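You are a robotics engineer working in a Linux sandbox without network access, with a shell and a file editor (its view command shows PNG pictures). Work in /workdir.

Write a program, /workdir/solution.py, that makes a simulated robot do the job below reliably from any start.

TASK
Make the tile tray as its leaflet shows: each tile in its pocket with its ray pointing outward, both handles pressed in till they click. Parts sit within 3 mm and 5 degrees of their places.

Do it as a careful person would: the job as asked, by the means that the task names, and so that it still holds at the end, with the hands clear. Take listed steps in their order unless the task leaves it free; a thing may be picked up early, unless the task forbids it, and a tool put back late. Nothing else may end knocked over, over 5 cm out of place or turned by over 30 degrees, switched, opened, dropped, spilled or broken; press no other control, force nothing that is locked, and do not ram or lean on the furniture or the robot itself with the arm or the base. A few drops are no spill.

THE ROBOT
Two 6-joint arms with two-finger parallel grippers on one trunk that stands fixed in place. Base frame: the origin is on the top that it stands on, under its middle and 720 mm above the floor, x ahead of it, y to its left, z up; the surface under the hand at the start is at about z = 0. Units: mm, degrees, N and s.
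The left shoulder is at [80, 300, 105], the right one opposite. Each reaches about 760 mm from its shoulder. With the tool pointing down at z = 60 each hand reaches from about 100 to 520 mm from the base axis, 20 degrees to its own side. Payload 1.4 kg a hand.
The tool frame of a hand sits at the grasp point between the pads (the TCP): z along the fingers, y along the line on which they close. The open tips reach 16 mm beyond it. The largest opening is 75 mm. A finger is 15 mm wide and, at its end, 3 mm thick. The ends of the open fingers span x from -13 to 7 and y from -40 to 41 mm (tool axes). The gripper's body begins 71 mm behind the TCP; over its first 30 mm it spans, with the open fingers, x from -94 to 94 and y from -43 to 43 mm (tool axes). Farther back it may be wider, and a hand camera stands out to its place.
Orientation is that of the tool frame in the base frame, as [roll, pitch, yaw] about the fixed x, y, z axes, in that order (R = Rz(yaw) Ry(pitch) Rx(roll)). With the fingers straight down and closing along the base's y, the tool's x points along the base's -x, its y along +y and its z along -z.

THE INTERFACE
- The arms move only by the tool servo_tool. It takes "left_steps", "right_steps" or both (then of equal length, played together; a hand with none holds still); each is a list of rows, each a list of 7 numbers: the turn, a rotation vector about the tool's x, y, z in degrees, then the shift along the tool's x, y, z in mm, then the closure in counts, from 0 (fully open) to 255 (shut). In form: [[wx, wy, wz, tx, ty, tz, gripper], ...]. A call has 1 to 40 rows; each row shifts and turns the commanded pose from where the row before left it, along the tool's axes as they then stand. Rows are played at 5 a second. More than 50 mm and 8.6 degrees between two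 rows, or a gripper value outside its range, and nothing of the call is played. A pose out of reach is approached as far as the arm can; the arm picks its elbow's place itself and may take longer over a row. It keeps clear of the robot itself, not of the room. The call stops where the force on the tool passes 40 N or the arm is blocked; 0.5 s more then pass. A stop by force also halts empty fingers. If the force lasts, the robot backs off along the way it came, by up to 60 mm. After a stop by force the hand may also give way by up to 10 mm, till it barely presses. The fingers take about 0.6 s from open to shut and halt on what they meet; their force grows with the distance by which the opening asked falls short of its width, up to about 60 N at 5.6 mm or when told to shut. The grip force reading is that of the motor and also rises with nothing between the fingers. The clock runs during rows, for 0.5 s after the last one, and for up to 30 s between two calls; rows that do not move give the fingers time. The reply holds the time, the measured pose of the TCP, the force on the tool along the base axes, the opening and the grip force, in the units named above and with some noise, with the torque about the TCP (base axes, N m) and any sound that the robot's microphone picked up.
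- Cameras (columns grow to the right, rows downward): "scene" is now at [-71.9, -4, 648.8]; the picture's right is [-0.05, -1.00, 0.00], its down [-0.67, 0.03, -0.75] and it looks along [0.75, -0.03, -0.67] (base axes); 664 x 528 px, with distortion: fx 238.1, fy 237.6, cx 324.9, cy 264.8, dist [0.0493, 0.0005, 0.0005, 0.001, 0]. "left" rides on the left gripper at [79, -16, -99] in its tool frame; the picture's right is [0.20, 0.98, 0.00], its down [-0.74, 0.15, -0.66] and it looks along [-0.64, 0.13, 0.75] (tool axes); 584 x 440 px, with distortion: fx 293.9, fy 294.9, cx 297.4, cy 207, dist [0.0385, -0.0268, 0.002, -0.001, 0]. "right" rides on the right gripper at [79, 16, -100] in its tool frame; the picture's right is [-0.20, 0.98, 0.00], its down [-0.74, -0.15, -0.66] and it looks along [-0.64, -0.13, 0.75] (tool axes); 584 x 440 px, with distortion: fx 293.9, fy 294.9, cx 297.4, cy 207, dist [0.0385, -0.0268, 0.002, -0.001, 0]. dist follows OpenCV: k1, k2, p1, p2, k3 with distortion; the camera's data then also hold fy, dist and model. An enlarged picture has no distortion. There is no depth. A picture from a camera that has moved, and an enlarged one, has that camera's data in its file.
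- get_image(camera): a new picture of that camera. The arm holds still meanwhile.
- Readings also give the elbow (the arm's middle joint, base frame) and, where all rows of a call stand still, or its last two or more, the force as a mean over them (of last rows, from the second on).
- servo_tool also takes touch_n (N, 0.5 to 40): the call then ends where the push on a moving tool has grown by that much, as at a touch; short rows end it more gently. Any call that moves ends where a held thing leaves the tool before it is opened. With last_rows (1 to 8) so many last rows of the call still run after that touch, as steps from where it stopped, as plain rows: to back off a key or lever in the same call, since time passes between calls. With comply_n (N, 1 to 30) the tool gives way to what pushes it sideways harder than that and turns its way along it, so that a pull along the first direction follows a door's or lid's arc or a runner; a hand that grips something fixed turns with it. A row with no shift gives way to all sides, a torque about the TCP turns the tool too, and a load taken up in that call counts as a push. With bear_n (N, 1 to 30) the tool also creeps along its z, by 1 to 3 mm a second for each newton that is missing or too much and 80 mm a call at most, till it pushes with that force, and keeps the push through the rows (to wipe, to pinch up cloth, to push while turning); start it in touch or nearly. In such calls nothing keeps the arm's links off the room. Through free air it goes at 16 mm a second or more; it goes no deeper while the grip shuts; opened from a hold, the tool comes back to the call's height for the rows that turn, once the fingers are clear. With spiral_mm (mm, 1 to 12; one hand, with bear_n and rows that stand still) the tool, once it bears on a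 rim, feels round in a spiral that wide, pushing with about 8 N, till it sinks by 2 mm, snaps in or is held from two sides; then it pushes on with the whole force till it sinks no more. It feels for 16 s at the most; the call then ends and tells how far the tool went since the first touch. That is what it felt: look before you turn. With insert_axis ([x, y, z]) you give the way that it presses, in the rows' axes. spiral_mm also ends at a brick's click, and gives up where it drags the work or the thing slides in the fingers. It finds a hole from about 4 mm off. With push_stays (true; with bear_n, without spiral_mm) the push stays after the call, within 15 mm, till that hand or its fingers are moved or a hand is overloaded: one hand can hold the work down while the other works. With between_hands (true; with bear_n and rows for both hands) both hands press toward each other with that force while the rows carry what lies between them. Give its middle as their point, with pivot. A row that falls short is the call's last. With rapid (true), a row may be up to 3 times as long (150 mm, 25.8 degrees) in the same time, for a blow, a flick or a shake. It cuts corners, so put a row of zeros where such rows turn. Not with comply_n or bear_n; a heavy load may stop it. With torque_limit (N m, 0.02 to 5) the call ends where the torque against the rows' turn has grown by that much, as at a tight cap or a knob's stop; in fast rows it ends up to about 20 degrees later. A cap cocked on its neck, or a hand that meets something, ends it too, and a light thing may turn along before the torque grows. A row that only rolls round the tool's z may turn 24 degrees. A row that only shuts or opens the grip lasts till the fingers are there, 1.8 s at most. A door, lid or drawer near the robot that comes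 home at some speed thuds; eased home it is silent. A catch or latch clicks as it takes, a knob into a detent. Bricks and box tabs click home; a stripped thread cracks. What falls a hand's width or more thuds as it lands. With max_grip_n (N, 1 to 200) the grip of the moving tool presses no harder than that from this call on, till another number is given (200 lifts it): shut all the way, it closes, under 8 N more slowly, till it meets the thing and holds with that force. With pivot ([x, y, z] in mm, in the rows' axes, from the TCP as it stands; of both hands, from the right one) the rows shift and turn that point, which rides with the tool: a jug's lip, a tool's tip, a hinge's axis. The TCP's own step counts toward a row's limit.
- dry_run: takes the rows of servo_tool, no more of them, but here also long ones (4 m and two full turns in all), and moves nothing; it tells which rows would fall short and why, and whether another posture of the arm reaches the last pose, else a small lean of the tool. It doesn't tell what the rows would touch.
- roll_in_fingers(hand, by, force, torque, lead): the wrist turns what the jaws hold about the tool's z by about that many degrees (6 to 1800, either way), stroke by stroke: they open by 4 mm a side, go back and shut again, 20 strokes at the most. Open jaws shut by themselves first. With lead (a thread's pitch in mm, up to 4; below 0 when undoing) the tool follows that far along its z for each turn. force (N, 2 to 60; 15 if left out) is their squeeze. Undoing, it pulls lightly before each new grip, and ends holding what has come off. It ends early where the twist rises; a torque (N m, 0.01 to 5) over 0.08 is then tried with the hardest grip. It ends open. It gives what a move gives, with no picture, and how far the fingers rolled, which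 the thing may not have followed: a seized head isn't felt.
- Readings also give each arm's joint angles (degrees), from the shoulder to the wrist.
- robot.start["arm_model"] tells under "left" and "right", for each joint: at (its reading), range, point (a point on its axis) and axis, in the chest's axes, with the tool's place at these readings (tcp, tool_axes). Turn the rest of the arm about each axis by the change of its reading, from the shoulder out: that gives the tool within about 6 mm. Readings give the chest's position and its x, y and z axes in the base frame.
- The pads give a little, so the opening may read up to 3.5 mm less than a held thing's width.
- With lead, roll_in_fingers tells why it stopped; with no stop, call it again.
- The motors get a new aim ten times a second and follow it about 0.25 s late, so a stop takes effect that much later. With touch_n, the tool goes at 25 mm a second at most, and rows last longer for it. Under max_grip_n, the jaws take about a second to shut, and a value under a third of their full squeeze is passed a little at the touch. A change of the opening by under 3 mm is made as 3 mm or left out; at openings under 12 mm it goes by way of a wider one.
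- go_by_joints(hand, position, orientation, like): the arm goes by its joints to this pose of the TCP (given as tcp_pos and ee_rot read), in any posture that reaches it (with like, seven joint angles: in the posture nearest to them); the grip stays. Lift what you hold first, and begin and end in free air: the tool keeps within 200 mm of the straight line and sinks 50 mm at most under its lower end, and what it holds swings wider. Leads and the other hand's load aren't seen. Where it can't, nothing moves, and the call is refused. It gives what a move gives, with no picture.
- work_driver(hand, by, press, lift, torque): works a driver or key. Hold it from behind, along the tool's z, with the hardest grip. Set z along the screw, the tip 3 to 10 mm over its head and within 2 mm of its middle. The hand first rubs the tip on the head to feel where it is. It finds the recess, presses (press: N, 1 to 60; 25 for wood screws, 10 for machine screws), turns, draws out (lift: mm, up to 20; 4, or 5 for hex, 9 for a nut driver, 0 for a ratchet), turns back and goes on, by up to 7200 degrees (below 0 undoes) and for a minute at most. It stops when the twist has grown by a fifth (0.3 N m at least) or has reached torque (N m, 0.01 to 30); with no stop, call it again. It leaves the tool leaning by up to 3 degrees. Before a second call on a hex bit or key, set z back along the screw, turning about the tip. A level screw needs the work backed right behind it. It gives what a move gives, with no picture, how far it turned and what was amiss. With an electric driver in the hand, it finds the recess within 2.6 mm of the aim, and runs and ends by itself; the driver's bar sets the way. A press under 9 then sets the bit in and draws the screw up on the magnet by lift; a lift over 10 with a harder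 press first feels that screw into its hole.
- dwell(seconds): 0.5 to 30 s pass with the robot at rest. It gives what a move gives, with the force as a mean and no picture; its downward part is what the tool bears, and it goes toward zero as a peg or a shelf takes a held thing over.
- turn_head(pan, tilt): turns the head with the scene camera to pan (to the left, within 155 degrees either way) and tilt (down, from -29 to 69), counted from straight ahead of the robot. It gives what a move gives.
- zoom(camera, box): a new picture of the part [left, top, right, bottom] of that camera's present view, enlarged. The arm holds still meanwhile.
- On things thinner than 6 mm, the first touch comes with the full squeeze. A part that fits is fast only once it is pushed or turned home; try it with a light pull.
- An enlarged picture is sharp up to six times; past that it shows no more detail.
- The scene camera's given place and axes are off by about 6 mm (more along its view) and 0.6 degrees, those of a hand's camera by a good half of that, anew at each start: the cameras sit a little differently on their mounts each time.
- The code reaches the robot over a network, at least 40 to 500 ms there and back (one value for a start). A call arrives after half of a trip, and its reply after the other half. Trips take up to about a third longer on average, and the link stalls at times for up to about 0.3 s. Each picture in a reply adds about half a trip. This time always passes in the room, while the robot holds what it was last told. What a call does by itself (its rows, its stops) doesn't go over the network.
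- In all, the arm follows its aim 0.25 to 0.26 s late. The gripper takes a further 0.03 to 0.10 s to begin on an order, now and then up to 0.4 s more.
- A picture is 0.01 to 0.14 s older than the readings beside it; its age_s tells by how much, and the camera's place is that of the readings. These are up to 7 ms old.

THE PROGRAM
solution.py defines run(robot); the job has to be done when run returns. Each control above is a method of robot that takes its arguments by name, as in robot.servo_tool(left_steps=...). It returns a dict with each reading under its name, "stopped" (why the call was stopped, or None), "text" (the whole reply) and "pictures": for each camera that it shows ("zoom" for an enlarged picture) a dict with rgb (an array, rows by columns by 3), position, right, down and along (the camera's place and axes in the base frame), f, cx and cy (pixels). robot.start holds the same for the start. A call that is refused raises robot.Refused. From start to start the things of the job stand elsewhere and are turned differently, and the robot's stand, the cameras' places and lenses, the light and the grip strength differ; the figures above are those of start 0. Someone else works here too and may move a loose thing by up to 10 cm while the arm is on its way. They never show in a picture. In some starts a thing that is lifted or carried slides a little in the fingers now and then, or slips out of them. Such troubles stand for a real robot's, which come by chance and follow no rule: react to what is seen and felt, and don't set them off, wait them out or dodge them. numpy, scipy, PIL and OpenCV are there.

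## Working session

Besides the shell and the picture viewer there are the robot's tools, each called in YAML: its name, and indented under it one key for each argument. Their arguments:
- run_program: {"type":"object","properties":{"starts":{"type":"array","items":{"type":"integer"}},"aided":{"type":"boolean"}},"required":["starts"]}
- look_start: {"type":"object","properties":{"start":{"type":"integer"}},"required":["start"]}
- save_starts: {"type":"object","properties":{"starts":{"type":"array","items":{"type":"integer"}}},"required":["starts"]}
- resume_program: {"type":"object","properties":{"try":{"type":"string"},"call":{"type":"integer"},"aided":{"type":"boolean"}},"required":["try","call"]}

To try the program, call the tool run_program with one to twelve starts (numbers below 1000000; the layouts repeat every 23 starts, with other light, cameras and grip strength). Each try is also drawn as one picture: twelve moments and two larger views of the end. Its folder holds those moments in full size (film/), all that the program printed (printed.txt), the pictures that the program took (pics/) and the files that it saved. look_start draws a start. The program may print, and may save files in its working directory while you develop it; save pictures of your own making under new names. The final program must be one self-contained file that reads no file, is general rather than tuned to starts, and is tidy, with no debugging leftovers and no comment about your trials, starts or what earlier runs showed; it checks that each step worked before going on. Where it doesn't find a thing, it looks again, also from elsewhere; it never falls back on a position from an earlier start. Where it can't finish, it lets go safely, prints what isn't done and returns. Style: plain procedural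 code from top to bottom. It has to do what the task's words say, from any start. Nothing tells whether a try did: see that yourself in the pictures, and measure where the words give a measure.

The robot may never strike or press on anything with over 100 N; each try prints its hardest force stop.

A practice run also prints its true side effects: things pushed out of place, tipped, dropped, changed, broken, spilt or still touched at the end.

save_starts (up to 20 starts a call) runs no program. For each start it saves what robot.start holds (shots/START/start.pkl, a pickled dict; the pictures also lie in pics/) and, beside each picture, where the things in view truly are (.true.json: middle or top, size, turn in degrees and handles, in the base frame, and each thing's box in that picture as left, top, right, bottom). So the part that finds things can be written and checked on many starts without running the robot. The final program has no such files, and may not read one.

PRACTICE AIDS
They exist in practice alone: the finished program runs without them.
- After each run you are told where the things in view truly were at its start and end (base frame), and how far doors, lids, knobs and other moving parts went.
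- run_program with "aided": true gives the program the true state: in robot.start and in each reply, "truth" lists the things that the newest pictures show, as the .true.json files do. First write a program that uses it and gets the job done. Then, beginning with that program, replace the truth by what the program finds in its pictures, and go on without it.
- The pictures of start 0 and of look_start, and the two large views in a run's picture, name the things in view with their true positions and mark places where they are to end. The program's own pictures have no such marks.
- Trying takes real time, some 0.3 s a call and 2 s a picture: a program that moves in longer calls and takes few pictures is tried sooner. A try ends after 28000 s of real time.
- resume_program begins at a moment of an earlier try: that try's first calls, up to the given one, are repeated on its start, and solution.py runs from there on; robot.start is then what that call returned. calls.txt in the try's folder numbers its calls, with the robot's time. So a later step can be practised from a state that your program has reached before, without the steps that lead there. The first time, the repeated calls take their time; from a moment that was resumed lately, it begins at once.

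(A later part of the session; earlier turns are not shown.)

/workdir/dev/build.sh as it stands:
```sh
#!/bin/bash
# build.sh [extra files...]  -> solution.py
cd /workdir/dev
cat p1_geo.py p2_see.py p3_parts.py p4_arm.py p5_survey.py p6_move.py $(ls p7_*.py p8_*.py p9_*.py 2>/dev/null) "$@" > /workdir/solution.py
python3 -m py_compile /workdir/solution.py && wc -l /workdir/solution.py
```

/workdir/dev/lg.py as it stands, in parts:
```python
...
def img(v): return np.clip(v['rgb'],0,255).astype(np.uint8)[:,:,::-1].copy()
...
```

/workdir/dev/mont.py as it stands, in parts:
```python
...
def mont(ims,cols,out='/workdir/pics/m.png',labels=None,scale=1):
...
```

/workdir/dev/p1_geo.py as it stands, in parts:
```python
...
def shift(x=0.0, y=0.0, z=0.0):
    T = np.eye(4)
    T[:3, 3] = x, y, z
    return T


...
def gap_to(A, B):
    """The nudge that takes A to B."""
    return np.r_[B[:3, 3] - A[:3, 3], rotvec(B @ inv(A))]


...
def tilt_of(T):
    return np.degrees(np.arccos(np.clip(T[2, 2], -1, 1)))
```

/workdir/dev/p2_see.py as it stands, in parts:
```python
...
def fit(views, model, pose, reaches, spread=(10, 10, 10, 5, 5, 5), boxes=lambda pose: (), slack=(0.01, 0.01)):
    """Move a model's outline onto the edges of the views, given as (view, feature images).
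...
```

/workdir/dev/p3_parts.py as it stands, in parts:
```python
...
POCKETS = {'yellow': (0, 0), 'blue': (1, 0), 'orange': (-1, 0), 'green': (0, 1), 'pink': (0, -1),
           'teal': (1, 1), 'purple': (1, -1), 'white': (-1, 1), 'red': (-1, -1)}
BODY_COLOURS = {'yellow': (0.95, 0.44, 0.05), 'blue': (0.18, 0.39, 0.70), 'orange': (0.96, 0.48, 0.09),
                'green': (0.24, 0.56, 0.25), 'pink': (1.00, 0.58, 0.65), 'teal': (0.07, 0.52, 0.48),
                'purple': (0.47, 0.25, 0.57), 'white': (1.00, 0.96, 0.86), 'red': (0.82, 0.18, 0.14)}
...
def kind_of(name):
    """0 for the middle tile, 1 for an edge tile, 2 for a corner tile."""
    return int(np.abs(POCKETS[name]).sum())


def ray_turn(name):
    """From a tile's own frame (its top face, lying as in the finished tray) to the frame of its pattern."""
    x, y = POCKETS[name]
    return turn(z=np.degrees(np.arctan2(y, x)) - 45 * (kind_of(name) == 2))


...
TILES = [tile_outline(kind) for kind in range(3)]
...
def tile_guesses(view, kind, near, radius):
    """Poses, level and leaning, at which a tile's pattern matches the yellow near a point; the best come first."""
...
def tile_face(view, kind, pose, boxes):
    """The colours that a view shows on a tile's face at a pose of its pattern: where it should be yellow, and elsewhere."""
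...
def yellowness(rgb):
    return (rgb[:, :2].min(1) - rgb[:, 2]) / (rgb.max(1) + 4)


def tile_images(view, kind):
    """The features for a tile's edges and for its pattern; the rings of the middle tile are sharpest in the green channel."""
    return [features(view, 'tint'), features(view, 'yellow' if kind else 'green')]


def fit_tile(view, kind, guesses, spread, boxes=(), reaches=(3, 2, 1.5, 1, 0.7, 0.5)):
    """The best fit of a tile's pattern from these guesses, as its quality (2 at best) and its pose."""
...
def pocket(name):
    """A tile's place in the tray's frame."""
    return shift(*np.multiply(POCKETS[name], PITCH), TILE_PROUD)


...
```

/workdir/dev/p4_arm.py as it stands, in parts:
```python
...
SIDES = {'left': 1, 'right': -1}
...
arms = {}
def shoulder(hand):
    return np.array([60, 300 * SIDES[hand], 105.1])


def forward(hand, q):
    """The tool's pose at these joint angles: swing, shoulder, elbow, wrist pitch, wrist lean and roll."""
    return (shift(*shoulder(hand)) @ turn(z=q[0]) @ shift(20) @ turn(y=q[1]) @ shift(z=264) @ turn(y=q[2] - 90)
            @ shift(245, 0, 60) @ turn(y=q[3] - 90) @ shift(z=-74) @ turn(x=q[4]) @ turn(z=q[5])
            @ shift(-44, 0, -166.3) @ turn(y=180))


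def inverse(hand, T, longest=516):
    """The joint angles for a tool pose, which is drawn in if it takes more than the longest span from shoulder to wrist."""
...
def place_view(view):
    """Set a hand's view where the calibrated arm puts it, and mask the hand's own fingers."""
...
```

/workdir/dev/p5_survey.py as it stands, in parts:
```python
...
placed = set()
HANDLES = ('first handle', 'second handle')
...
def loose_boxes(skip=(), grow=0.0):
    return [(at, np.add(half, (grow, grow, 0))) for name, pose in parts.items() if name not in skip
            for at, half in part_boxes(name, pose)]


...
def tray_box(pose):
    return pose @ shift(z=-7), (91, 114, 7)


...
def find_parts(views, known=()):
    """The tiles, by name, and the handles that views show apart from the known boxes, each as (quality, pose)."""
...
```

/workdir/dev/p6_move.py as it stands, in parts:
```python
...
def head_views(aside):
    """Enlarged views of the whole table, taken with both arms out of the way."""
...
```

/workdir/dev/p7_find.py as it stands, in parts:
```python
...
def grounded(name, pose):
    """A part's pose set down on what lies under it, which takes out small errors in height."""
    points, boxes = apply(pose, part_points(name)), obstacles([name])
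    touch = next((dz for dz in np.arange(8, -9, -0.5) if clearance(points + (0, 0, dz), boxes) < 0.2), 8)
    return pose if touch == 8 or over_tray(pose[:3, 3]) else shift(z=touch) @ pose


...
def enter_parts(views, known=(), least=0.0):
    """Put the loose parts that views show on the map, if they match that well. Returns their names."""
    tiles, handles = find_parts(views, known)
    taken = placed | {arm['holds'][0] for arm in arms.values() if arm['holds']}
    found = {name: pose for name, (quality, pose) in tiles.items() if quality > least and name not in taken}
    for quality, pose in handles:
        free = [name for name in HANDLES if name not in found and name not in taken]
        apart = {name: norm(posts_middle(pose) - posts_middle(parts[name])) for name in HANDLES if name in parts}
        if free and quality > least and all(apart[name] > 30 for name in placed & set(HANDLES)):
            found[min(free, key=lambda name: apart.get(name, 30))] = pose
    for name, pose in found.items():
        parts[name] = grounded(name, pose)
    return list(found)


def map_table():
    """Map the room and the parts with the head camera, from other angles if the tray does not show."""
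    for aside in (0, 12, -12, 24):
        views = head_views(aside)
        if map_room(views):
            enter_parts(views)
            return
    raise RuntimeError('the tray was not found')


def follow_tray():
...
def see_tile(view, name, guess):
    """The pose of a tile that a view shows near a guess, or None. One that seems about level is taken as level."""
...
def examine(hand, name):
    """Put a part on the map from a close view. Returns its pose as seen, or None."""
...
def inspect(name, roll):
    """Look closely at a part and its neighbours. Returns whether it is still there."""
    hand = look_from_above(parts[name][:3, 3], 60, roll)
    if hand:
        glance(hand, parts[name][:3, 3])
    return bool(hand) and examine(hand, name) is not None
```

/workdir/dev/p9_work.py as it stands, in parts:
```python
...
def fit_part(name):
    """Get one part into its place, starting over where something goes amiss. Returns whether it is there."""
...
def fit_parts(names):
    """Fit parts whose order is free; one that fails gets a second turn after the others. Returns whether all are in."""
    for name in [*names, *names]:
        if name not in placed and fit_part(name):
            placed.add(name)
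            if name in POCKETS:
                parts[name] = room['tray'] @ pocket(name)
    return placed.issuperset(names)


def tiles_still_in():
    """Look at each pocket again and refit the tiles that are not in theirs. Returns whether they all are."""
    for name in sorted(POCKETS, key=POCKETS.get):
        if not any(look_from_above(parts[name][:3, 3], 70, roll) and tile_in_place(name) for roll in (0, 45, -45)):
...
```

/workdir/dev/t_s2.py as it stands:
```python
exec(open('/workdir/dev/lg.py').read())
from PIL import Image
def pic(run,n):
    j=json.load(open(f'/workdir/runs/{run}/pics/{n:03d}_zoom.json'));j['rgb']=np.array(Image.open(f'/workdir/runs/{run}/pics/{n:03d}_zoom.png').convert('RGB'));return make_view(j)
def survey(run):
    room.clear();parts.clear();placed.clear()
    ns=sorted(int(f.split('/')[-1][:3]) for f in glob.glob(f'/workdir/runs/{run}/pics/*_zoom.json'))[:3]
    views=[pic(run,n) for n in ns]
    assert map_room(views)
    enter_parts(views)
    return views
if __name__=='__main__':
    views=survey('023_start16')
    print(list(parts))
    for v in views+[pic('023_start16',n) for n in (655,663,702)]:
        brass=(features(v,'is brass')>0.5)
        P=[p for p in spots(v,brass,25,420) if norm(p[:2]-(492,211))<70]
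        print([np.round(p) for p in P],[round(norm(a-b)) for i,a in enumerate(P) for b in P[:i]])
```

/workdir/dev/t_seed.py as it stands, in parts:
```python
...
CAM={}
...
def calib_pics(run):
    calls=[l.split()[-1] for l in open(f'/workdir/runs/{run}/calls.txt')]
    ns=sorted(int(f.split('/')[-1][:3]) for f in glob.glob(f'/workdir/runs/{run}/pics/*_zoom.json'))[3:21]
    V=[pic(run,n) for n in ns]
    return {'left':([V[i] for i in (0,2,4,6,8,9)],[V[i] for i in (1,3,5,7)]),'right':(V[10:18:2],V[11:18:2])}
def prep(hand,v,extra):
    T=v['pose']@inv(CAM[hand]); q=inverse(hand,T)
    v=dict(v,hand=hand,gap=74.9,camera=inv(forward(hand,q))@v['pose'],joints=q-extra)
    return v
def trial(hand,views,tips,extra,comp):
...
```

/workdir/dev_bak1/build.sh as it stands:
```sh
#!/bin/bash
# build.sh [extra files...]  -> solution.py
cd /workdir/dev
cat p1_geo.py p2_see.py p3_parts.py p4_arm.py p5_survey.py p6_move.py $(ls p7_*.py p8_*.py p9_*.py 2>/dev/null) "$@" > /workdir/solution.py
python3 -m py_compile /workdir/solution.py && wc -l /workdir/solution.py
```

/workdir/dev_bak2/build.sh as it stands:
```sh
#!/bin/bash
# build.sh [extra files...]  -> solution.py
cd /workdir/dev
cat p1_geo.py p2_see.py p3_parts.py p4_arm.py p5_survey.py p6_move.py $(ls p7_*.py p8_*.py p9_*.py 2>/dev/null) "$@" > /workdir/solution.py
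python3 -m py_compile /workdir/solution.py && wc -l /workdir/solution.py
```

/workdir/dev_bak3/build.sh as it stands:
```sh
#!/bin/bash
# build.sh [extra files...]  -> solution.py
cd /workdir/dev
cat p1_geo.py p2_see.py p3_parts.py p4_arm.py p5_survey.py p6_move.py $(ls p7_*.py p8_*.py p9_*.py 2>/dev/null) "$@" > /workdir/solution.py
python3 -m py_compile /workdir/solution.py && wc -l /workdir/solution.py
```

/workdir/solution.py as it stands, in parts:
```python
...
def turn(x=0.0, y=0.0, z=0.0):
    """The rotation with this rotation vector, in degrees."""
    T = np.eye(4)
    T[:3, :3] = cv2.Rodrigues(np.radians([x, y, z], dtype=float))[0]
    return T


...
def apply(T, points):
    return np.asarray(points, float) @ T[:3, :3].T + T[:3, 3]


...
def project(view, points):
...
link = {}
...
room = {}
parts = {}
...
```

run_program:
  starts: [61,200,201,202,203,204,205,206,207,208,209,210]
  aided: false

```text
start 61: the program ran to its end; ended at 833 s after 566 calls; force stops 0; side effects: none; picture: runs/035_start61/film.png
truly, at the start (base frame, mm): teal tile middle [310.0, 507.0, 15.0], turned -175.0 degrees; blue tile middle [475.0, 502.0, 15.0], turned 174.0 degrees; purple tile middle [309.0, -345.0, 15.0], turned -116.0 degrees; green tile middle [503.0, -231.0, 15.0], turned 176.0 degrees; yellow tile middle [519.0, 425.0, 13.0], turned -137.0 degrees; pink tile middle [337.0, -191.0, 15.0], turned -20.0 degrees; white tile middle [387.0, 454.0, 15.0], turned 62.0 degrees; orange tile middle [467.0, -290.0, 15.0], turned 176.0 degrees; red tile middle [261.0, 401.0, 15.0], turned 114.0 degrees; tray handle middle [476.0, 256.0, 31.0], turned 56.0 degrees; tray handle middle [332.0, 33.0, 6.0], turned -85.0 degrees; tile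 parts board middle [368.0, -303.0, 5.0], turned -93.0 degrees; order tray middle [430.0, 930.0, 195.0], turned -90.0 degrees; tile work board middle [355.0, 295.0, 11.0], turned -90.0 degrees
truly, at the end (base frame, mm): teal tile middle [363.0, 251.0, 24.0], turned -90.0 degrees; blue tile middle [363.0, 198.0, 24.0], turned -90.0 degrees; purple tile middle [363.0, 144.0, 24.0], turned -90.0 degrees; green tile middle [310.0, 250.0, 24.0], turned -90.0 degrees; yellow tile middle [310.0, 198.0, 24.0], turned -180.0 degrees; pink tile middle [311.0, 145.0, 24.0], turned -90.0 degrees; white tile middle [258.0, 250.0, 24.0], turned -90.0 degrees; orange tile middle [258.0, 197.0, 24.0], turned -90.0 degrees; red tile middle [257.0, 145.0, 24.0], turned -90.0 degrees; tray handle middle [311.0, 100.0, 36.0], turned 90.0 degrees; tray handle middle [310.0, 296.0, 36.0], turned -90.0 degrees; tile parts board middle [368.0, -303.0, 5.0], turned -93.0 degrees
The tray is finished.

start 200: the program ran to its end; ended at 965 s after 612 calls; force stops 0; side effects: none; picture: runs/035_start200/film.png
truly, at the start (base frame, mm): teal tile middle [465.0, 452.0, 15.0], turned -111.0 degrees; blue tile middle [313.0, 453.0, 15.0], turned 136.0 degrees; purple tile middle [455.0, -225.0, 15.0], turned 87.0 degrees; green tile middle [325.0, -340.0, 15.0], turned -85.0 degrees; yellow tile middle [505.0, 328.0, 15.0], turned -62.0 degrees; pink tile middle [245.0, -195.0, 15.0], turned 10.0 degrees; white tile middle [406.0, 305.0, 15.0], turned -10.0 degrees; orange tile middle [422.0, -353.0, 15.0], turned -24.0 degrees; red tile middle [265.0, 303.0, 15.0], turned -164.0 degrees; tray handle middle [492.0, 211.0, 23.0], turned 180.0 degrees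; tray handle middle [470.0, 41.0, 16.0], turned -65.0 degrees; tile parts board middle [356.0, -307.0, 5.0], turned -87.0 degrees; tile work board middle [355.0, 245.0, 11.0], turned -90.0 degrees; tray frame middle [310.0, 147.0, 17.0], turned -90.0 degrees; tile tray leaflet middle [644.0, 2.0, 133.0], turned -89.0 degrees
truly, at the end (base frame, mm): teal tile middle [363.0, 199.0, 24.0], turned -90.0 degrees; blue tile middle [363.0, 147.0, 24.0], turned -90.0 degrees; purple tile middle [362.0, 93.0, 24.0], turned -90.0 degrees; green tile middle [309.0, 199.0, 24.0], turned -90.0 degrees; yellow tile middle [309.0, 147.0, 24.0], turned -90.0 degrees; pink tile middle [310.0, 94.0, 24.0], turned -90.0 degrees; white tile middle [256.0, 200.0, 24.0], turned -90.0 degrees; orange tile middle [257.0, 148.0, 24.0], turned -90.0 degrees; red tile middle [257.0, 93.0, 24.0], turned -90.0 degrees; tray handle middle [309.0, 49.0, 36.0], turned 90.0 degrees; tray handle middle [309.0, 245.0, 36.0], turned 90.0 degrees; tile parts board middle [356.0, -307.0, 5.0], turned -87.0 degrees
Slipped from the left hand: second handle
The tray is finished.

start 201: the program ran to its end; ended at 1047 s after 642 calls; force stops 0; side effects: none; picture: runs/035_start201/film.png
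truly, at the start (base frame, mm): teal tile middle [382.0, 584.0, 12.0], turned 18.0 degrees; blue tile middle [275.0, 526.0, 15.0], turned -73.0 degrees; purple tile middle [414.0, -281.0, 15.0], turned -120.0 degrees; green tile middle [282.0, -165.0, 15.0], turned 98.0 degrees; yellow tile middle [476.0, 562.0, 15.0], turned -45.0 degrees; pink tile middle [318.0, -258.0, 15.0], turned 72.0 degrees; white tile middle [380.0, 430.0, 15.0], turned 92.0 degrees; orange tile middle [323.0, -355.0, 15.0], turned -17.0 degrees; red tile middle [464.0, 439.0, 15.0], turned 168.0 degrees; tray handle middle [510.0, 175.0, 15.0], turned 0.0 degrees; tray handle middle [469.0, 29.0, 6.0], turned -62.0 degrees; tile parts board middle [413.0, -280.0, 5.0], turned -95.0 degrees; tile work board middle [355.0, 345.0, 11.0], turned -90.0 degrees; tray frame middle [310.0, 247.0, 17.0], turned -90.0 degrees; order tray middle [430.0, 980.0, 195.0], turned -90.0 degrees
truly, at the end (base frame, mm): teal tile middle [364.0, 300.0, 24.0], turned -90.0 degrees; blue tile middle [363.0, 248.0, 24.0], turned -90.0 degrees; purple tile middle [363.0, 194.0, 24.0], turned -90.0 degrees; green tile middle [311.0, 300.0, 24.0], turned -90.0 degrees; yellow tile middle [310.0, 247.0, 24.0], turned -90.0 degrees; pink tile middle [312.0, 194.0, 24.0], turned -90.0 degrees; white tile middle [258.0, 301.0, 24.0], turned -90.0 degrees; orange tile middle [258.0, 247.0, 24.0], turned -90.0 degrees; red tile middle [257.0, 194.0, 24.0], turned -90.0 degrees; tray handle middle [311.0, 149.0, 36.0], turned -90.0 degrees; tray handle middle [311.0, 345.0, 36.0], turned -91.0 degrees; tile parts board middle [413.0, -280.0, 5.0], turned -95.0 degrees
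Slipped from the right hand: orange
Slipped from the left hand: red
The tray is finished.

start 202: the program ran to its end; ended at 1145 s after 587 calls; force stops 0; side effects: none; picture: runs/035_start202/film.png
truly, at the start (base frame, mm): teal tile middle [261.0, 445.0, 15.0], turned -16.0 degrees; blue tile middle [397.0, 482.0, 15.0], turned -82.0 degrees; purple tile middle [218.0, -184.0, 15.0], turned 76.0 degrees; green tile middle [292.0, -200.0, 15.0], turned -64.0 degrees; yellow tile middle [483.0, 405.0, 15.0], turned 6.0 degrees; pink tile middle [482.0, -212.0, 15.0], turned -100.0 degrees; white tile middle [488.0, 509.0, 15.0], turned 42.0 degrees; orange tile middle [454.0, -284.0, 15.0], turned -121.0 degrees; red tile middle [363.0, 357.0, 15.0], turned 66.0 degrees; tray handle middle [517.0, 236.0, 16.0], turned 1.0 degrees; tray handle middle [410.0, -165.0, 16.0], turned -164.0 degrees; tile parts board middle [360.0, -293.0, 5.0], turned -92.0 degrees; tile work board middle [355.0, 295.0, 11.0], turned -90.0 degrees; order tray middle [430.0, 930.0, 195.0], turned -90.0 degrees; tray frame middle [310.0, 197.0, 17.0], turned -90.0 degrees
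truly, at the end (base frame, mm): teal tile middle [363.0, 251.0, 24.0], turned -90.0 degrees; blue tile middle [363.0, 198.0, 24.0], turned -90.0 degrees; purple tile middle [363.0, 144.0, 24.0], turned -90.0 degrees; green tile middle [311.0, 250.0, 24.0], turned -90.0 degrees; yellow tile middle [310.0, 197.0, 24.0], turned 0.0 degrees; pink tile middle [312.0, 145.0, 24.0], turned -90.0 degrees; white tile middle [258.0, 251.0, 24.0], turned -90.0 degrees; orange tile middle [258.0, 196.0, 24.0], turned -90.0 degrees; red tile middle [257.0, 145.0, 24.0], turned -90.0 degrees; tray handle middle [311.0, 99.0, 36.0], turned -90.0 degrees; tray handle middle [310.0, 295.0, 36.0], turned -90.0 degrees; tile parts board middle [360.0, -293.0, 5.0], turned -92.0 degrees
The tray is finished.

start 203: the program ran to its end; ended at 810 s after 548 calls; force stops 0; side effects: none; picture: runs/035_start203/film.png
truly, at the start (base frame, mm): teal tile middle [354.0, 483.0, 12.0], turned -7.0 degrees; blue tile middle [270.0, 449.0, 15.0], turned 158.0 degrees; purple tile middle [461.0, -250.0, 15.0], turned -70.0 degrees; green tile middle [265.0, -320.0, 15.0], turned -42.0 degrees; yellow tile middle [492.0, 428.0, 15.0], turned -35.0 degrees; pink tile middle [243.0, -231.0, 15.0], turned 80.0 degrees; white tile middle [526.0, 310.0, 12.0], turned 123.0 degrees; orange tile middle [390.0, -393.0, 15.0], turned 177.0 degrees; red tile middle [312.0, 345.0, 15.0], turned 6.0 degrees; tray handle middle [470.0, 230.0, 33.0], turned 0.0 degrees; tray handle middle [398.0, -163.0, 13.0], turned 77.0 degrees; tile parts board middle [365.0, -330.0, 5.0], turned -91.0 degrees; tile work board middle [355.0, 245.0, 11.0], turned -90.0 degrees; tile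 tray leaflet middle [640.0, 10.0, 133.0], turned -90.0 degrees; tray frame middle [310.0, 147.0, 17.0], turned -90.0 degrees
truly, at the end (base frame, mm): teal tile middle [364.0, 200.0, 24.0], turned -90.0 degrees; blue tile middle [364.0, 148.0, 24.0], turned -90.0 degrees; purple tile middle [364.0, 93.0, 24.0], turned -90.0 degrees; green tile middle [312.0, 200.0, 24.0], turned -90.0 degrees; yellow tile middle [311.0, 147.0, 24.0], turned -90.0 degrees; pink tile middle [310.0, 94.0, 24.0], turned -90.0 degrees; white tile middle [257.0, 200.0, 24.0], turned -90.0 degrees; orange tile middle [257.0, 147.0, 24.0], turned -90.0 degrees; red tile middle [258.0, 93.0, 24.0], turned -90.0 degrees; tray handle middle [310.0, 49.0, 36.0], turned 90.0 degrees; tray handle middle [311.0, 245.0, 36.0], turned -90.0 degrees; tile parts board middle [365.0, -330.0, 5.0], turned -91.0 degrees
The tray is finished.

start 204: the program ran to its end; ended at 1373 s after 716 calls; force stops 0; side effects: none; picture: runs/035_start204/film.png
truly, at the start (base frame, mm): teal tile middle [493.0, 462.0, 15.0], turned 31.0 degrees; blue tile middle [229.0, 479.0, 12.0], turned -175.0 degrees; purple tile middle [312.0, -407.0, 15.0], turned 149.0 degrees; green tile middle [415.0, -427.0, 15.0], turned 114.0 degrees; yellow tile middle [306.0, 344.0, 15.0], turned -6.0 degrees; pink tile middle [257.0, -215.0, 15.0], turned 96.0 degrees; white tile middle [466.0, 325.0, 15.0], turned -162.0 degrees; orange tile middle [458.0, -226.0, 15.0], turned 166.0 degrees; red tile middle [385.0, 441.0, 15.0], turned 104.0 degrees; tray handle middle [480.0, 178.0, 16.0], turned 92.0 degrees; tray handle middle [471.0, -76.0, 6.0], turned 141.0 degrees; tile parts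 board middle [375.0, -340.0, 5.0], turned -90.0 degrees; tile work board middle [355.0, 245.0, 11.0], turned -90.0 degrees; tray frame middle [310.0, 147.0, 17.0], turned -90.0 degrees; tile tray leaflet middle [640.0, 10.0, 133.0], turned -90.0 degrees
truly, at the end (base frame, mm): teal tile middle [364.0, 200.0, 24.0], turned -90.0 degrees; blue tile middle [363.0, 147.0, 24.0], turned -90.0 degrees; purple tile middle [363.0, 93.0, 24.0], turned -90.0 degrees; green tile middle [310.0, 199.0, 24.0], turned -90.0 degrees; yellow tile middle [310.0, 146.0, 24.0], turned 0.0 degrees; pink tile middle [311.0, 94.0, 24.0], turned -90.0 degrees; white tile middle [258.0, 200.0, 24.0], turned -90.0 degrees; orange tile middle [258.0, 146.0, 24.0], turned -90.0 degrees; red tile middle [257.0, 94.0, 24.0], turned -90.0 degrees; tray handle middle [311.0, 245.0, 36.0], turned -91.0 degrees; tray handle middle [311.0, 49.0, 36.0], turned -90.0 degrees; tile parts board middle [375.0, -340.0, 5.0], turned -90.0 degrees
Slipped from the right hand: orange
Slipped from the left hand: pink
Slipped from the left hand: first handle
The tray is finished.

start 205: the program ran to its end; ended at 1135 s after 631 calls; force stops 0; side effects: none; picture: runs/035_start205/film.png
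truly, at the start (base frame, mm): teal tile middle [421.0, 414.0, 15.0], turned 48.0 degrees; blue tile middle [265.0, 582.0, 12.0], turned 110.0 degrees; purple tile middle [492.0, -191.0, 15.0], turned -48.0 degrees; green tile middle [414.0, -239.0, 15.0], turned -20.0 degrees; yellow tile middle [521.0, 538.0, 13.0], turned 142.0 degrees; pink tile middle [262.0, -308.0, 15.0], turned 19.0 degrees; white tile middle [526.0, 408.0, 11.0], turned 102.0 degrees; orange tile middle [408.0, -322.0, 15.0], turned 2.0 degrees; red tile middle [309.0, 506.0, 15.0], turned -111.0 degrees; tray handle middle [434.0, 181.0, 16.0], turned -174.0 degrees; tray handle middle [426.0, 9.0, 6.0], turned -105.0 degrees; tile parts board middle [375.0, -240.0, 5.0], turned -90.0 degrees; tile work board middle [355.0, 345.0, 11.0], turned -90.0 degrees; tray frame middle [310.0, 247.0, 17.0], turned -90.0 degrees; order tray middle [430.0, 980.0, 195.0], turned -90.0 degrees; tile tray leaflet middle [642.0, 77.0, 133.0], turned -89.0 degrees
truly, at the end (base frame, mm): teal tile middle [363.0, 300.0, 24.0], turned -90.0 degrees; blue tile middle [363.0, 248.0, 24.0], turned -90.0 degrees; purple tile middle [362.0, 194.0, 24.0], turned -90.0 degrees; green tile middle [308.0, 300.0, 24.0], turned -90.0 degrees; yellow tile middle [309.0, 247.0, 24.0], turned 90.0 degrees; pink tile middle [310.0, 195.0, 24.0], turned -90.0 degrees; white tile middle [256.0, 301.0, 24.0], turned -90.0 degrees; orange tile middle [257.0, 248.0, 24.0], turned -90.0 degrees; red tile middle [256.0, 195.0, 24.0], turned -91.0 degrees; tray handle middle [309.0, 346.0, 36.0], turned -90.0 degrees; tray handle middle [309.0, 150.0, 36.0], turned -90.0 degrees; tile parts board middle [375.0, -240.0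, 5.0], turned -90.0 degrees
The tray is finished.

start 206: the program ran to its end; ended at 1052 s after 596 calls; force stops 0; side effects: none; picture: runs/035_start206/film.png
truly, at the start (base frame, mm): teal tile middle [274.0, 534.0, 15.0], turned -70.0 degrees; blue tile middle [380.0, 515.0, 15.0], turned -177.0 degrees; purple tile middle [463.0, -164.0, 15.0], turned 74.0 degrees; green tile middle [485.0, -273.0, 15.0], turned -12.0 degrees; yellow tile middle [446.0, 414.0, 15.0], turned 60.0 degrees; pink tile middle [344.0, -215.0, 15.0], turned -66.0 degrees; white tile middle [349.0, 445.0, 15.0], turned -28.0 degrees; orange tile middle [306.0, -374.0, 15.0], turned -63.0 degrees; red tile middle [464.0, 580.0, 13.0], turned 28.0 degrees; tray handle middle [437.0, 103.0, 14.0], turned -97.0 degrees; tray handle middle [464.0, 7.0, 6.0], turned 96.0 degrees; tile parts board middle [373.0, -286.0, 5.0], turned -83.0 degrees; tile work board middle [355.0, 345.0, 11.0], turned -90.0 degrees; tray frame middle [310.0, 247.0, 17.0], turned -90.0 degrees; order tray middle [430.0, 980.0, 195.0], turned -90.0 degrees
truly, at the end (base frame, mm): teal tile middle [363.0, 301.0, 24.0], turned -90.0 degrees; blue tile middle [363.0, 248.0, 24.0], turned -90.0 degrees; purple tile middle [363.0, 194.0, 24.0], turned -90.0 degrees; green tile middle [312.0, 300.0, 24.0], turned -90.0 degrees; yellow tile middle [310.0, 247.0, 24.0], turned 0.0 degrees; pink tile middle [312.0, 195.0, 24.0], turned -90.0 degrees; white tile middle [257.0, 300.0, 24.0], turned -90.0 degrees; orange tile middle [258.0, 247.0, 24.0], turned -90.0 degrees; red tile middle [258.0, 194.0, 24.0], turned -90.0 degrees; tray handle middle [311.0, 150.0, 36.0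], turned -90.0 degrees; tray handle middle [311.0, 346.0, 36.0], turned -90.0 degrees; tile parts board middle [373.0, -286.0, 5.0], turned -83.0 degrees
The tray is finished.

start 207: the program ran to its end; ended at 981 s after 585 calls; force stops 0; side effects: none; picture: runs/035_start207/film.png
truly, at the start (base frame, mm): teal tile middle [320.0, 428.0, 15.0], turned -151.0 degrees; blue tile middle [395.0, 450.0, 15.0], turned 15.0 degrees; purple tile middle [323.0, -307.0, 15.0], turned -133.0 degrees; green tile middle [295.0, -401.0, 15.0], turned 147.0 degrees; yellow tile middle [502.0, 333.0, 15.0], turned -9.0 degrees; pink tile middle [258.0, -225.0, 15.0], turned 65.0 degrees; white tile middle [499.0, 455.0, 15.0], turned -101.0 degrees; orange tile middle [464.0, -260.0, 15.0], turned 5.0 degrees; red tile middle [403.0, 365.0, 15.0], turned -117.0 degrees; tray handle middle [450.0, 109.0, 23.0], turned 178.0 degrees; tray handle middle [395.0, -163.0, 21.0], turned 96.0 degrees; tile work board middle [355.0, 245.0, 11.0], turned -90.0 degrees; tile parts board middle [375.0, -340.0, 5.0], turned -90.0 degrees; tray frame middle [310.0, 147.0, 17.0], turned -90.0 degrees; tile tray leaflet middle [644.0, -14.0, 133.0], turned -91.0 degrees
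truly, at the end (base frame, mm): teal tile middle [362.0, 200.0, 24.0], turned -90.0 degrees; blue tile middle [362.0, 147.0, 24.0], turned -90.0 degrees; purple tile middle [363.0, 93.0, 24.0], turned -90.0 degrees; green tile middle [309.0, 199.0, 24.0], turned -90.0 degrees; yellow tile middle [310.0, 146.0, 24.0], turned -90.0 degrees; pink tile middle [310.0, 93.0, 24.0], turned -90.0 degrees; white tile middle [257.0, 200.0, 24.0], turned -90.0 degrees; orange tile middle [257.0, 145.0, 24.0], turned -90.0 degrees; red tile middle [258.0, 92.0, 24.0], turned -90.0 degrees; tray handle middle [309.0, 244.0, 36.0], turned -90.0 degrees; tray handle middle [310.0, 48.0, 36.0], turned -89.0 degrees; tile parts board middle [375.0, -340.0, 5.0], turned -90.0 degrees
The tray is finished.

start 208: the program ran to its end; ended at 602 s after 327 calls; force stops 0; side effects: none; picture: runs/035_start208/film.png
truly, at the start (base frame, mm): teal tile middle [463.0, 465.0, 15.0], turned 99.0 degrees; purple tile middle [281.0, -464.0, 15.0], turned -105.0 degrees; green tile middle [366.0, -292.0, 15.0], turned 86.0 degrees; yellow tile middle [386.0, 480.0, 12.0], turned -178.0 degrees; pink tile middle [240.0, -182.0, 5.0], turned 172.0 degrees; white tile middle [466.0, 376.0, 15.0], turned -106.0 degrees; orange tile middle [371.0, -420.0, 15.0], turned 164.0 degrees; red tile middle [344.0, 319.0, 15.0], turned -14.0 degrees; tray handle middle [470.0, 230.0, 33.0], turned 0.0 degrees; tray handle middle [485.0, 46.0, 16.0], turned -27.0 degrees; tile work board middle [355.0, 245.0, 11.0], turned -90.0 degrees; tile parts board middle [391.0, -385.0, 5.0], turned -89.0 degrees; tray frame middle [310.0, 147.0, 17.0], turned -90.0 degrees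; tile tray leaflet middle [640.0, 10.0, 133.0], turned -90.0 degrees
truly, at the end (base frame, mm): teal tile middle [463.0, 465.0, 15.0], turned 99.0 degrees; blue tile middle [363.0, 146.0, 24.0], turned -90.0 degrees; purple tile middle [281.0, -464.0, 15.0], turned -105.0 degrees; green tile middle [310.0, 200.0, 24.0], turned -91.0 degrees; yellow tile middle [310.0, 147.0, 24.0], turned -1.0 degrees; pink tile middle [240.0, -182.0, 5.0], turned 172.0 degrees; white tile middle [466.0, 376.0, 15.0], turned -106.0 degrees; orange tile middle [257.0, 146.0, 24.0], turned -90.0 degrees; red tile middle [344.0, 319.0, 15.0], turned -14.0 degrees; tray handle middle [470.0, 230.0, 33.0], turned 0.0 degrees; tray handle middle [485.0, 46.0, 16.0], turned -26.0 degrees; tile parts board middle [391.0, -385.0, 5.0], turned -89.0 degrees
Not in place: pink, teal, purple, white, red, first handle, second handle

start 209: the program ran to its end; ended at 885 s after 527 calls; force stops 0; side effects: none; picture: runs/035_start209/film.png
truly, at the start (base frame, mm): teal tile middle [262.0, 405.0, 15.0], turned 94.0 degrees; blue tile middle [411.0, 438.0, 15.0], turned -58.0 degrees; purple tile middle [457.0, -236.0, 15.0], turned 118.0 degrees; green tile middle [266.0, -403.0, 15.0], turned 178.0 degrees; yellow tile middle [462.0, 339.0, 15.0], turned -84.0 degrees; pink tile middle [269.0, -197.0, 15.0], turned -85.0 degrees; white tile middle [498.0, 452.0, 15.0], turned 74.0 degrees; orange tile middle [366.0, -352.0, 15.0], turned 144.0 degrees; red tile middle [286.0, 480.0, 12.0], turned 91.0 degrees; tray handle middle [470.0, 230.0, 33.0], turned 0.0 degrees; tray handle middle [379.0, -174.0, 13.0], turned 90.0 degrees; tile parts board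 middle [363.0, -340.0, 5.0], turned -90.0 degrees; tile work board middle [355.0, 245.0, 11.0], turned -90.0 degrees; tray frame middle [310.0, 147.0, 17.0], turned -90.0 degrees; tile tray leaflet middle [640.0, 10.0, 133.0], turned -90.0 degrees
truly, at the end (base frame, mm): teal tile middle [364.0, 201.0, 24.0], turned -90.0 degrees; blue tile middle [363.0, 148.0, 24.0], turned -90.0 degrees; purple tile middle [363.0, 94.0, 24.0], turned -90.0 degrees; green tile middle [312.0, 200.0, 24.0], turned -90.0 degrees; yellow tile middle [310.0, 148.0, 24.0], turned -90.0 degrees; pink tile middle [311.0, 95.0, 24.0], turned -90.0 degrees; white tile middle [257.0, 200.0, 24.0], turned -91.0 degrees; orange tile middle [258.0, 148.0, 24.0], turned -90.0 degrees; red tile middle [257.0, 95.0, 24.0], turned -90.0 degrees; tray handle middle [311.0, 50.0, 36.0], turned -90.0 degrees; tray handle middle [311.0, 246.0, 36.0], turned -90.0 degrees; tile parts board middle [363.0, -340.0, 5.0], turned -90.0 degrees
The tray is finished.

start 210: the program ran to its end; ended at 972 s after 646 calls; force stops 0; side effects: none; picture: runs/035_start210/film.png
truly, at the start (base frame, mm): teal tile middle [211.0, 509.0, 15.0], turned 170.0 degrees; blue tile middle [357.0, 497.0, 15.0], turned -17.0 degrees; purple tile middle [279.0, -393.0, 15.0], turned 166.0 degrees; green tile middle [334.0, -303.0, 15.0], turned 21.0 degrees; yellow tile middle [451.0, 446.0, 15.0], turned 149.0 degrees; pink tile middle [431.0, -336.0, 15.0], turned -67.0 degrees; white tile middle [331.0, 408.0, 15.0], turned 163.0 degrees; orange tile middle [400.0, -212.0, 15.0], turned 13.0 degrees; red tile middle [226.0, 377.0, 15.0], turned 12.0 degrees; tray handle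 middle [353.0, 44.0, 6.0], turned 91.0 degrees; tray handle middle [422.0, 185.0, 16.0], turned -82.0 degrees; tile parts board middle [321.0, -327.0, 5.0], turned -94.0 degrees; tile work board middle [305.0, 295.0, 11.0], turned -90.0 degrees; tray frame middle [260.0, 197.0, 17.0], turned -90.0 degrees; tile tray leaflet middle [597.0, 62.0, 133.0], turned -90.0 degrees
truly, at the end (base frame, mm): teal tile middle [314.0, 251.0, 24.0], turned -91.0 degrees; blue tile middle [314.0, 198.0, 24.0], turned -90.0 degrees; purple tile middle [314.0, 144.0, 24.0], turned -90.0 degrees; green tile middle [262.0, 250.0, 24.0], turned -90.0 degrees; yellow tile middle [261.0, 198.0, 24.0], turned 90.0 degrees; pink tile middle [260.0, 145.0, 24.0], turned -90.0 degrees; white tile middle [207.0, 251.0, 24.0], turned -90.0 degrees; orange tile middle [208.0, 199.0, 24.0], turned -90.0 degrees; red tile middle [208.0, 144.0, 24.0], turned -90.0 degrees; tray handle middle [261.0, 296.0, 36.0], turned -90.0 degrees; tray handle middle [260.0, 100.0, 36.0], turned -90.0 degrees; tile parts board middle [321.0, -327.0, 5.0], turned -94.0 degrees
The tray is finished.
```

```bash
cd /workdir; cp solution.py solution_035.py; awk '{printf "%s",substr($4,1,1)}' runs/035_start208/calls.txt; echo; cd dev; cat > t_208.py <<'E'
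exec(open('/workdir/dev/t_s2.py').read().split("if __name__")[0])
run='035_start208'
views=survey(run)
print(room['tray'][:3,3],room['table edges'],{k:np.round(v[:3,3]) for k,v in parts.items()})
ims=[];labs=[]
for f in sorted(glob.glob(f'/workdir/runs/{run}/pics/*_zoom.json')):
    n=int(f.split('/')[-1][:3]);v=pic(run,n);uv=project(v,np.array([240,-182,10.]))
    d=apply(inv(v['pose']),np.array([240,-182,10.]))[2]
    if d>0 and 0<uv[0]<584 and 0<uv[1]<440:
        ims.append(img(v));labs.append(n)
print(labs)
mont(ims[:20],5,labels=labs[:20],scale=.42)
E
python3 t_208.py
```

```text
sstztztzsszzszzszzszzszszssszzszzszzszzsszzsszsssssszzssszzsssssssszzsssszzszzsszsssssszzssssssszzsssszzsszzsszsssssszssssssszzsszssssssssszzsssssssszzsssszzsssszzsszzsszssssszssssssszzsszssssszzsssssssszzsssssssszzsssszzsszzszszzszszzszszzszszzszszzszszzszszzszszzszszzszszzszszzszszzszszzszszzszszzszszzszszzszszzszszzszsssst
[308. 150.  24.] (np.int64(-615), np.int64(640)) {'red': array([344., 323.,  20.]), 'white': array([463., 379.,  21.]), 'yellow': array([385., 485.,  17.]), 'teal': array([463., 469.,  21.]), 'blue': array([241., 478.,  19.]), 'green': array([ 367., -290.,   20.]), 'orange': array([ 373., -418.,   21.]), 'pink': array([ 238., -178.,   11.]), 'purple': array([ 281., -461.,   20.]), 'first handle': array([474., 233.,  42.]), 'second handle': array([496.,  42.,  16.])}
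[11, 23, 30, 71, 77, 89, 95, 147, 156, 220, 232, 243, 254, 259, 264, 265, 267, 269, 270, 272, 274, 275, 277, 280, 281, 283, 285, 286, 288, 290, 291, 293, 295, 296, 299, 301, 302, 304, 306, 307, 309, 312, 313, 315, 317, 318, 320, 322, 323, 325, 327, 328, 331, 333, 334, 336, 338, 339, 341, 343, 344, 346, 348, 349, 352, 354, 355, 357, 359, 360, 362, 364, 365, 367]
```

View /workdir/pics/m.png

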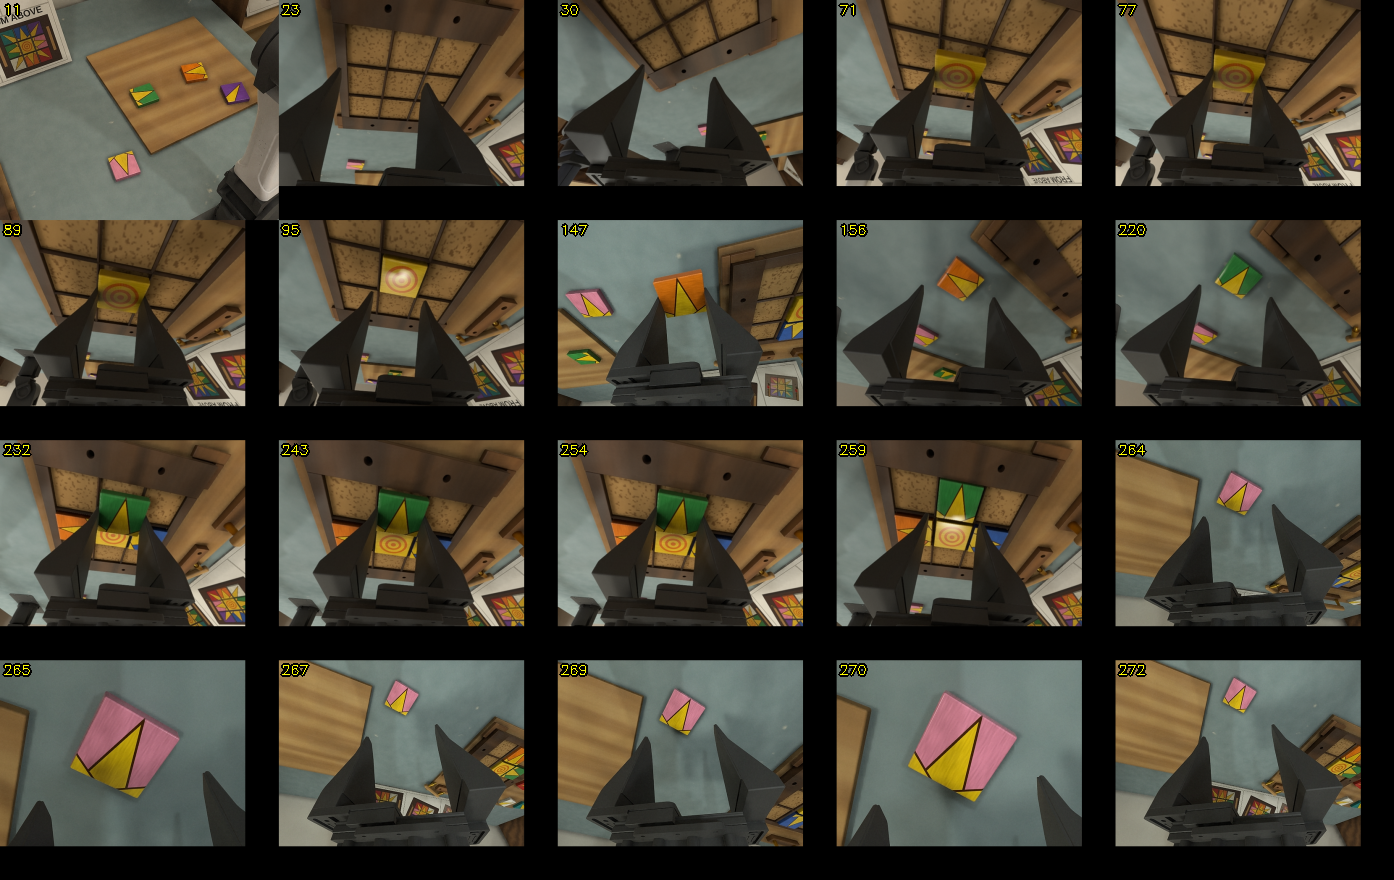

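```bash
cd /workdir/dev; cat > t_208b.py <<'E'
exec(open("/workdir/dev/t_seed.py").read().rsplit("if __name__",1)[0])
run='035_start208';survey(run);P=calib_pics(run)
for hand in SIDES: print(trial(hand,*P[hand],np.zeros(6),0));arms[hand]['holds']=None
for n in (265,270,275,281,286):
    v=place_view(prep('right',pic(run,n),np.zeros(6)))
    g=parts['pink'];kind=1;boxes=loose_boxes(['pink'])+[tray_box(room['tray'])]
    print(n,see_tile(v,'pink',g) is not None)
    q,pose=fit_tile(v,kind,[g@ray_turn('pink'),*tile_guesses(v,kind,g[:3,3],20)],(10,)*6,boxes)
    print('  ',q,pose is not None and pose[:3,3])
    if q:
        ray,body=tile_face(v,kind,pose,boxes)
        colour=np.median(body[body.min(1)<=np.percentile(body.min(1),40)],0);hue=colour/(norm(colour)+1)
        print('  ',colour,{k:round(float(norm(hue-np.divide(p,norm(p)))),2) for k,p in BODY_COLOURS.items() if kind_of(k)==1},np.percentile(yellowness(ray),75))
    else:
        pair=(v,tile_images(v,kind))
        for gs in [g@ray_turn('pink'),*tile_guesses(v,kind,g[:3,3],20)]:
            pose,share=fit([pair],TILES[kind],gs,(3,2,1.5,1,.7,.5),(10,)*6,lambda _:boxes,(.03,.3))
            ray,body=tile_face(v,kind,pose,boxes);print('    ',share,len(ray),len(body),gs[:3,3],pose[:3,3])
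E
python3 t_208b.py
```

```text
(np.True_, 6, 0.6, array([  0.6,   0.2,   1.9,  -5.2,  -1. ,  -1.5, -16.6,   0.9,  10.4]), array([1.3, 0.9, 1.4, 0.5, 0.3, 0.5]))
(np.True_, 4, 0.4, array([-0.1,  0.1,  0.6,  0.9, -0.8,  3.3, -0.1,  7. ,  0.8]), array([1.5, 0.4, 0.6, 0.1, 0.1, 0.3]))
265 True
   1.8157814788831086 [ 233.03 -180.66    8.11]
   [158.34  96.44 108.38] {'blue': 0.62, 'orange': 0.45, 'green': 0.56, 'pink': 0.03} 0.74966455
270 True
   1.8476419718809018 [ 231.88 -182.96    9.33]
   [187.25 115.19 128.51] {'blue': 0.62, 'orange': 0.45, 'green': 0.56, 'pink': 0.03} 0.75751746
275 True
   1.799742372077258 [ 232.23 -181.81    9.18]
   [182.21 110.86 123.88] {'blue': 0.63, 'orange': 0.44, 'green': 0.56, 'pink': 0.02} 0.76222926
281 True
   1.7803088627083565 [ 233.08 -181.16    7.79]
   [158.58  96.73 108.2 ] {'blue': 0.62, 'orange': 0.45, 'green': 0.56, 'pink': 0.02} 0.74094933
286 True
   1.8174124704630934 [ 231.3  -181.61    9.67]
   [187.51 115.06 128.38] {'blue': 0.62, 'orange': 0.45, 'green': 0.56, 'pink': 0.03} 0.7605145
```

```bash
cd /workdir/dev; cat > t_208c.py <<'E'
exec(open("/workdir/dev/t_seed.py").read().rsplit("if __name__",1)[0])
run='035_start208';survey(run);P=calib_pics(run)
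for hand in SIDES: trial(hand,*P[hand],np.zeros(6),0);arms[hand]['holds']=None
ns=[int(f.split('/')[-1][:3]) for f in sorted(glob.glob(f'/workdir/runs/{run}/pics/*_zoom.json'))]
for n in ns:
    if not 120<n<275: continue
    v0=pic(run,n)
    if v0['f'][0]>400: continue
    best=min(SIDES,key=lambda h:norm(gap_to(forward(h,inverse(h,v0['pose']@inv(CAM[h]))),v0['pose']@inv(CAM[h])))+1e-3*norm(v0['pose'][:2,3]-shoulder(h)[:2]))
    for hand in SIDES:
        v=place_view(prep(hand,v0,np.zeros(6)))
        dark=(v['rgb'][v['hidden']>0].max(1)<90).mean()
        if hand=='left': d0=dark;vl=v
    hand,v=('left',vl) if d0>dark else ('right',v)
    tiles,handles=find_parts([v],[(room['tray']@shift(z=0),(80,80,8))])
    print(n,hand,{k:(round(float(q),2),np.round(p[:3,3]),round(float(tilt_of(p)))) for k,(q,p) in tiles.items()},[(round(float(q),2),np.round(p[:3,3])) for q,p in handles])
E
python3 t_208c.py
```

```text
124 left {} []
129 left {} []
134 right {'orange': (1.85, array([ 361., -419.,   17.]), 2), 'purple': (1.93, array([ 270., -473.,    7.]), 0)} []
147 right {'pink': (1.95, array([ 235., -180.,    9.]), 0)} []
156 left {'orange': (1.75, array([222., -30.,  15.]), 2)} []
173 left {} []
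184 left {} []
190 left {} []
196 left {'red': (1.82, array([342., 325.,  18.]), 0)} []
200 right {'green': (1.95, array([ 358., -290.,   17.]), 1)} []
211 right {} []
220 left {'green': (1.83, array([221., -31.,  14.]), 3), 'white': (1.52, array([ 236., -177.,   20.]), 18)} []
232 right {} []
243 right {} []
254 right {} []
259 right {} []
264 right {'pink': (1.88, array([ 233., -181.,    7.]), 2)} []
267 right {'pink': (1.9, array([ 234., -182.,    9.]), 5)} []
269 right {'pink': (1.88, array([ 233., -183.,   10.]), 4)} []
272 right {'pink': (1.91, array([ 234., -183.,    9.]), 6)} [(1.2, array([449.,  47.,   8.]))]
274 right {'pink': (1.88, array([ 232., -182.,   11.]), 1)} []/workdir/dev/t_208c.py:12: RuntimeWarning: Mean of empty slice.
  dark=(v['rgb'][v['hidden']>0].max(1)<90).mean()
numpy/_core/_methods.py:144: RuntimeWarning: invalid value encountered in scalar divide
  ret = ret.dtype.type(ret / rcount)
```

```bash
cd /workdir/dev; python3 - <<'E'
s=open('p7_find.py').read()
old='''    """Put the loose parts that views show on the map, if they match that well. Returns their names."""
'''
new='''    """Put the loose parts that views show on the map, if they match that well, in place of any that was mapped at the
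    same spot. Returns their names."""
'''
assert old in s; s=s.replace(old,new)
old='''    for name, pose in found.items():
        parts[name] = grounded(name, pose)
    return list(found)
'''
new='''    for name, pose in found.items():
        for old in set(parts) - placed - set(found):
            if {name, old} != set(HANDLES) and norm(parts[old][:2, 3] - pose[:2, 3]) < 25:
                del parts[old]
        parts[name] = grounded(name, pose)
    return list(found)


def map_anew():
    """Forget where the loose parts lie, and look for them with the head camera."""
    views = head_views(0)
    for name in set(parts) - placed:
        del parts[name]
    enter_parts(views)
'''
assert old in s; s=s.replace(old,new)
old='''    return bool(hand) and examine(hand, name) is not None
'''
new='''    return bool(hand) and name in parts and examine(hand, name) is not None
'''
assert old in s; s=s.replace(old,new)
open('p7_find.py','w').write(s)
s=open('p9_work.py').read()
old='''    for name in [*names, *names]:
        if name not in placed and fit_part(name):
            placed.add(name)
            if name in POCKETS:
                parts[name] = room['tray'] @ pocket(name)
    return placed.issuperset(names)
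'''
new='''    for name in [*names, *names]:
        if name in placed:
            continue
        if fit_part(name):
            placed.add(name)
            if name in POCKETS:
                parts[name] = room['tray'] @ pocket(name)
        else:
            map_anew()
    return placed.issuperset(names)
'''
assert old in s; s=s.replace(old,new)
open('p9_work.py','w').write(s)
E
grep -n "parts\[" p[5-9]_*.py | cut -c1-150
```

```text
p7_find.py:35:        apart = {name: norm(posts_middle(pose) - posts_middle(parts[name])) for name in HANDLES if name in parts}
p7_find.py:40:            if {name, old} != set(HANDLES) and norm(parts[old][:2, 3] - pose[:2, 3]) < 25:
p7_find.py:41:                del parts[old]
p7_find.py:42:        parts[name] = grounded(name, pose)
p7_find.py:50:        del parts[name]
p7_find.py:70:        parts.update({name: move @ parts[name] for name in placed})
p7_find.py:106:        parts[name] = pose
p7_find.py:157:        seen = see_tile(look(hand, parts[name][:3, 3], 55), name, parts[name])
p7_find.py:159:        seen = see_handle(look(hand, apply(parts[name], (0, 0, -12)), 70), name, parts[name])
p7_find.py:161:        parts[name] = grounded(name, seen)
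p7_find.py:167:    hand = look_from_above(parts[name][:3, 3], 60, roll)
p7_find.py:169:        glance(hand, parts[name][:3, 3])
p8_grasp.py:45:    taken = [parts[handle][:3, 3] for handle in placed & set(HANDLES) - {name}]
p8_grasp.py:51:    return any(abs(gap_to(room['tray'] @ home @ same, parts[name])).max() < 8
p8_grasp.py:144:    best = direct_plan(name, parts[name], 40)
p8_grasp.py:150:                plan = cheapest(hand, name, parts[name], grasps, goals, best['cost'] - 6 if best else 60)
p9_work.py:22:    parts[name], arms[hand]['holds'] = tool(hand) @ in_hand, None
p9_work.py:48:    parts[name], arms[hand]['opening'] = plan['start'], WIDEST
p9_work.py:54:    T, tight = seen @ plan['grasp'], take_cost(name, parts[name] @ plan['grasp'])[0]
p9_work.py:57:    plan['goal'] = shift(z=seen[2, 3] - parts[name][2, 3]) @ plan['goal']
p9_work.py:66:    del parts[name]
p9_work.py:86:        parts[name] = grounded(name, parts[name])
p9_work.py:107:        parts[name], arms[hand]['holds'] = below, None
p9_work.py:359:                parts[name] = room['tray'] @ pocket(name)
p9_work.py:368:        if not any(look_from_above(parts[name][:3, 3], 70, roll) and tile_in_place(name) for roll in (0, 45, -45)):
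```

```bash
cd /workdir/dev; cat > x9.py <<'E'


_fp, _seen = fit_part, set()
def fit_part(name):
    first = name not in _seen; _seen.add(name)
    if name == 'blue' and first:
        print('forced failure of blue'); return False
    if name == 'pink' and first:
        parts['white'] = shift(z=10) @ parts['pink']; print('planted white on pink')
    if name == 'teal' and first:
        parts['teal'] = shift(z=10) @ parts['red']; del parts['red']; print('teal mapped on red, red forgotten')
    if name == 'purple' and first:
        parts['first handle'] = shift(z=6) @ parts['purple'] @ turn(x=90); print('planted handle on purple')
    r = _fp(name); print(name, r, link['reply']['time'], 'loose:', sorted(set(parts) - placed - {name})); return r
E
./build.sh x9.py
```

```text
1866 /workdir/solution.py
```

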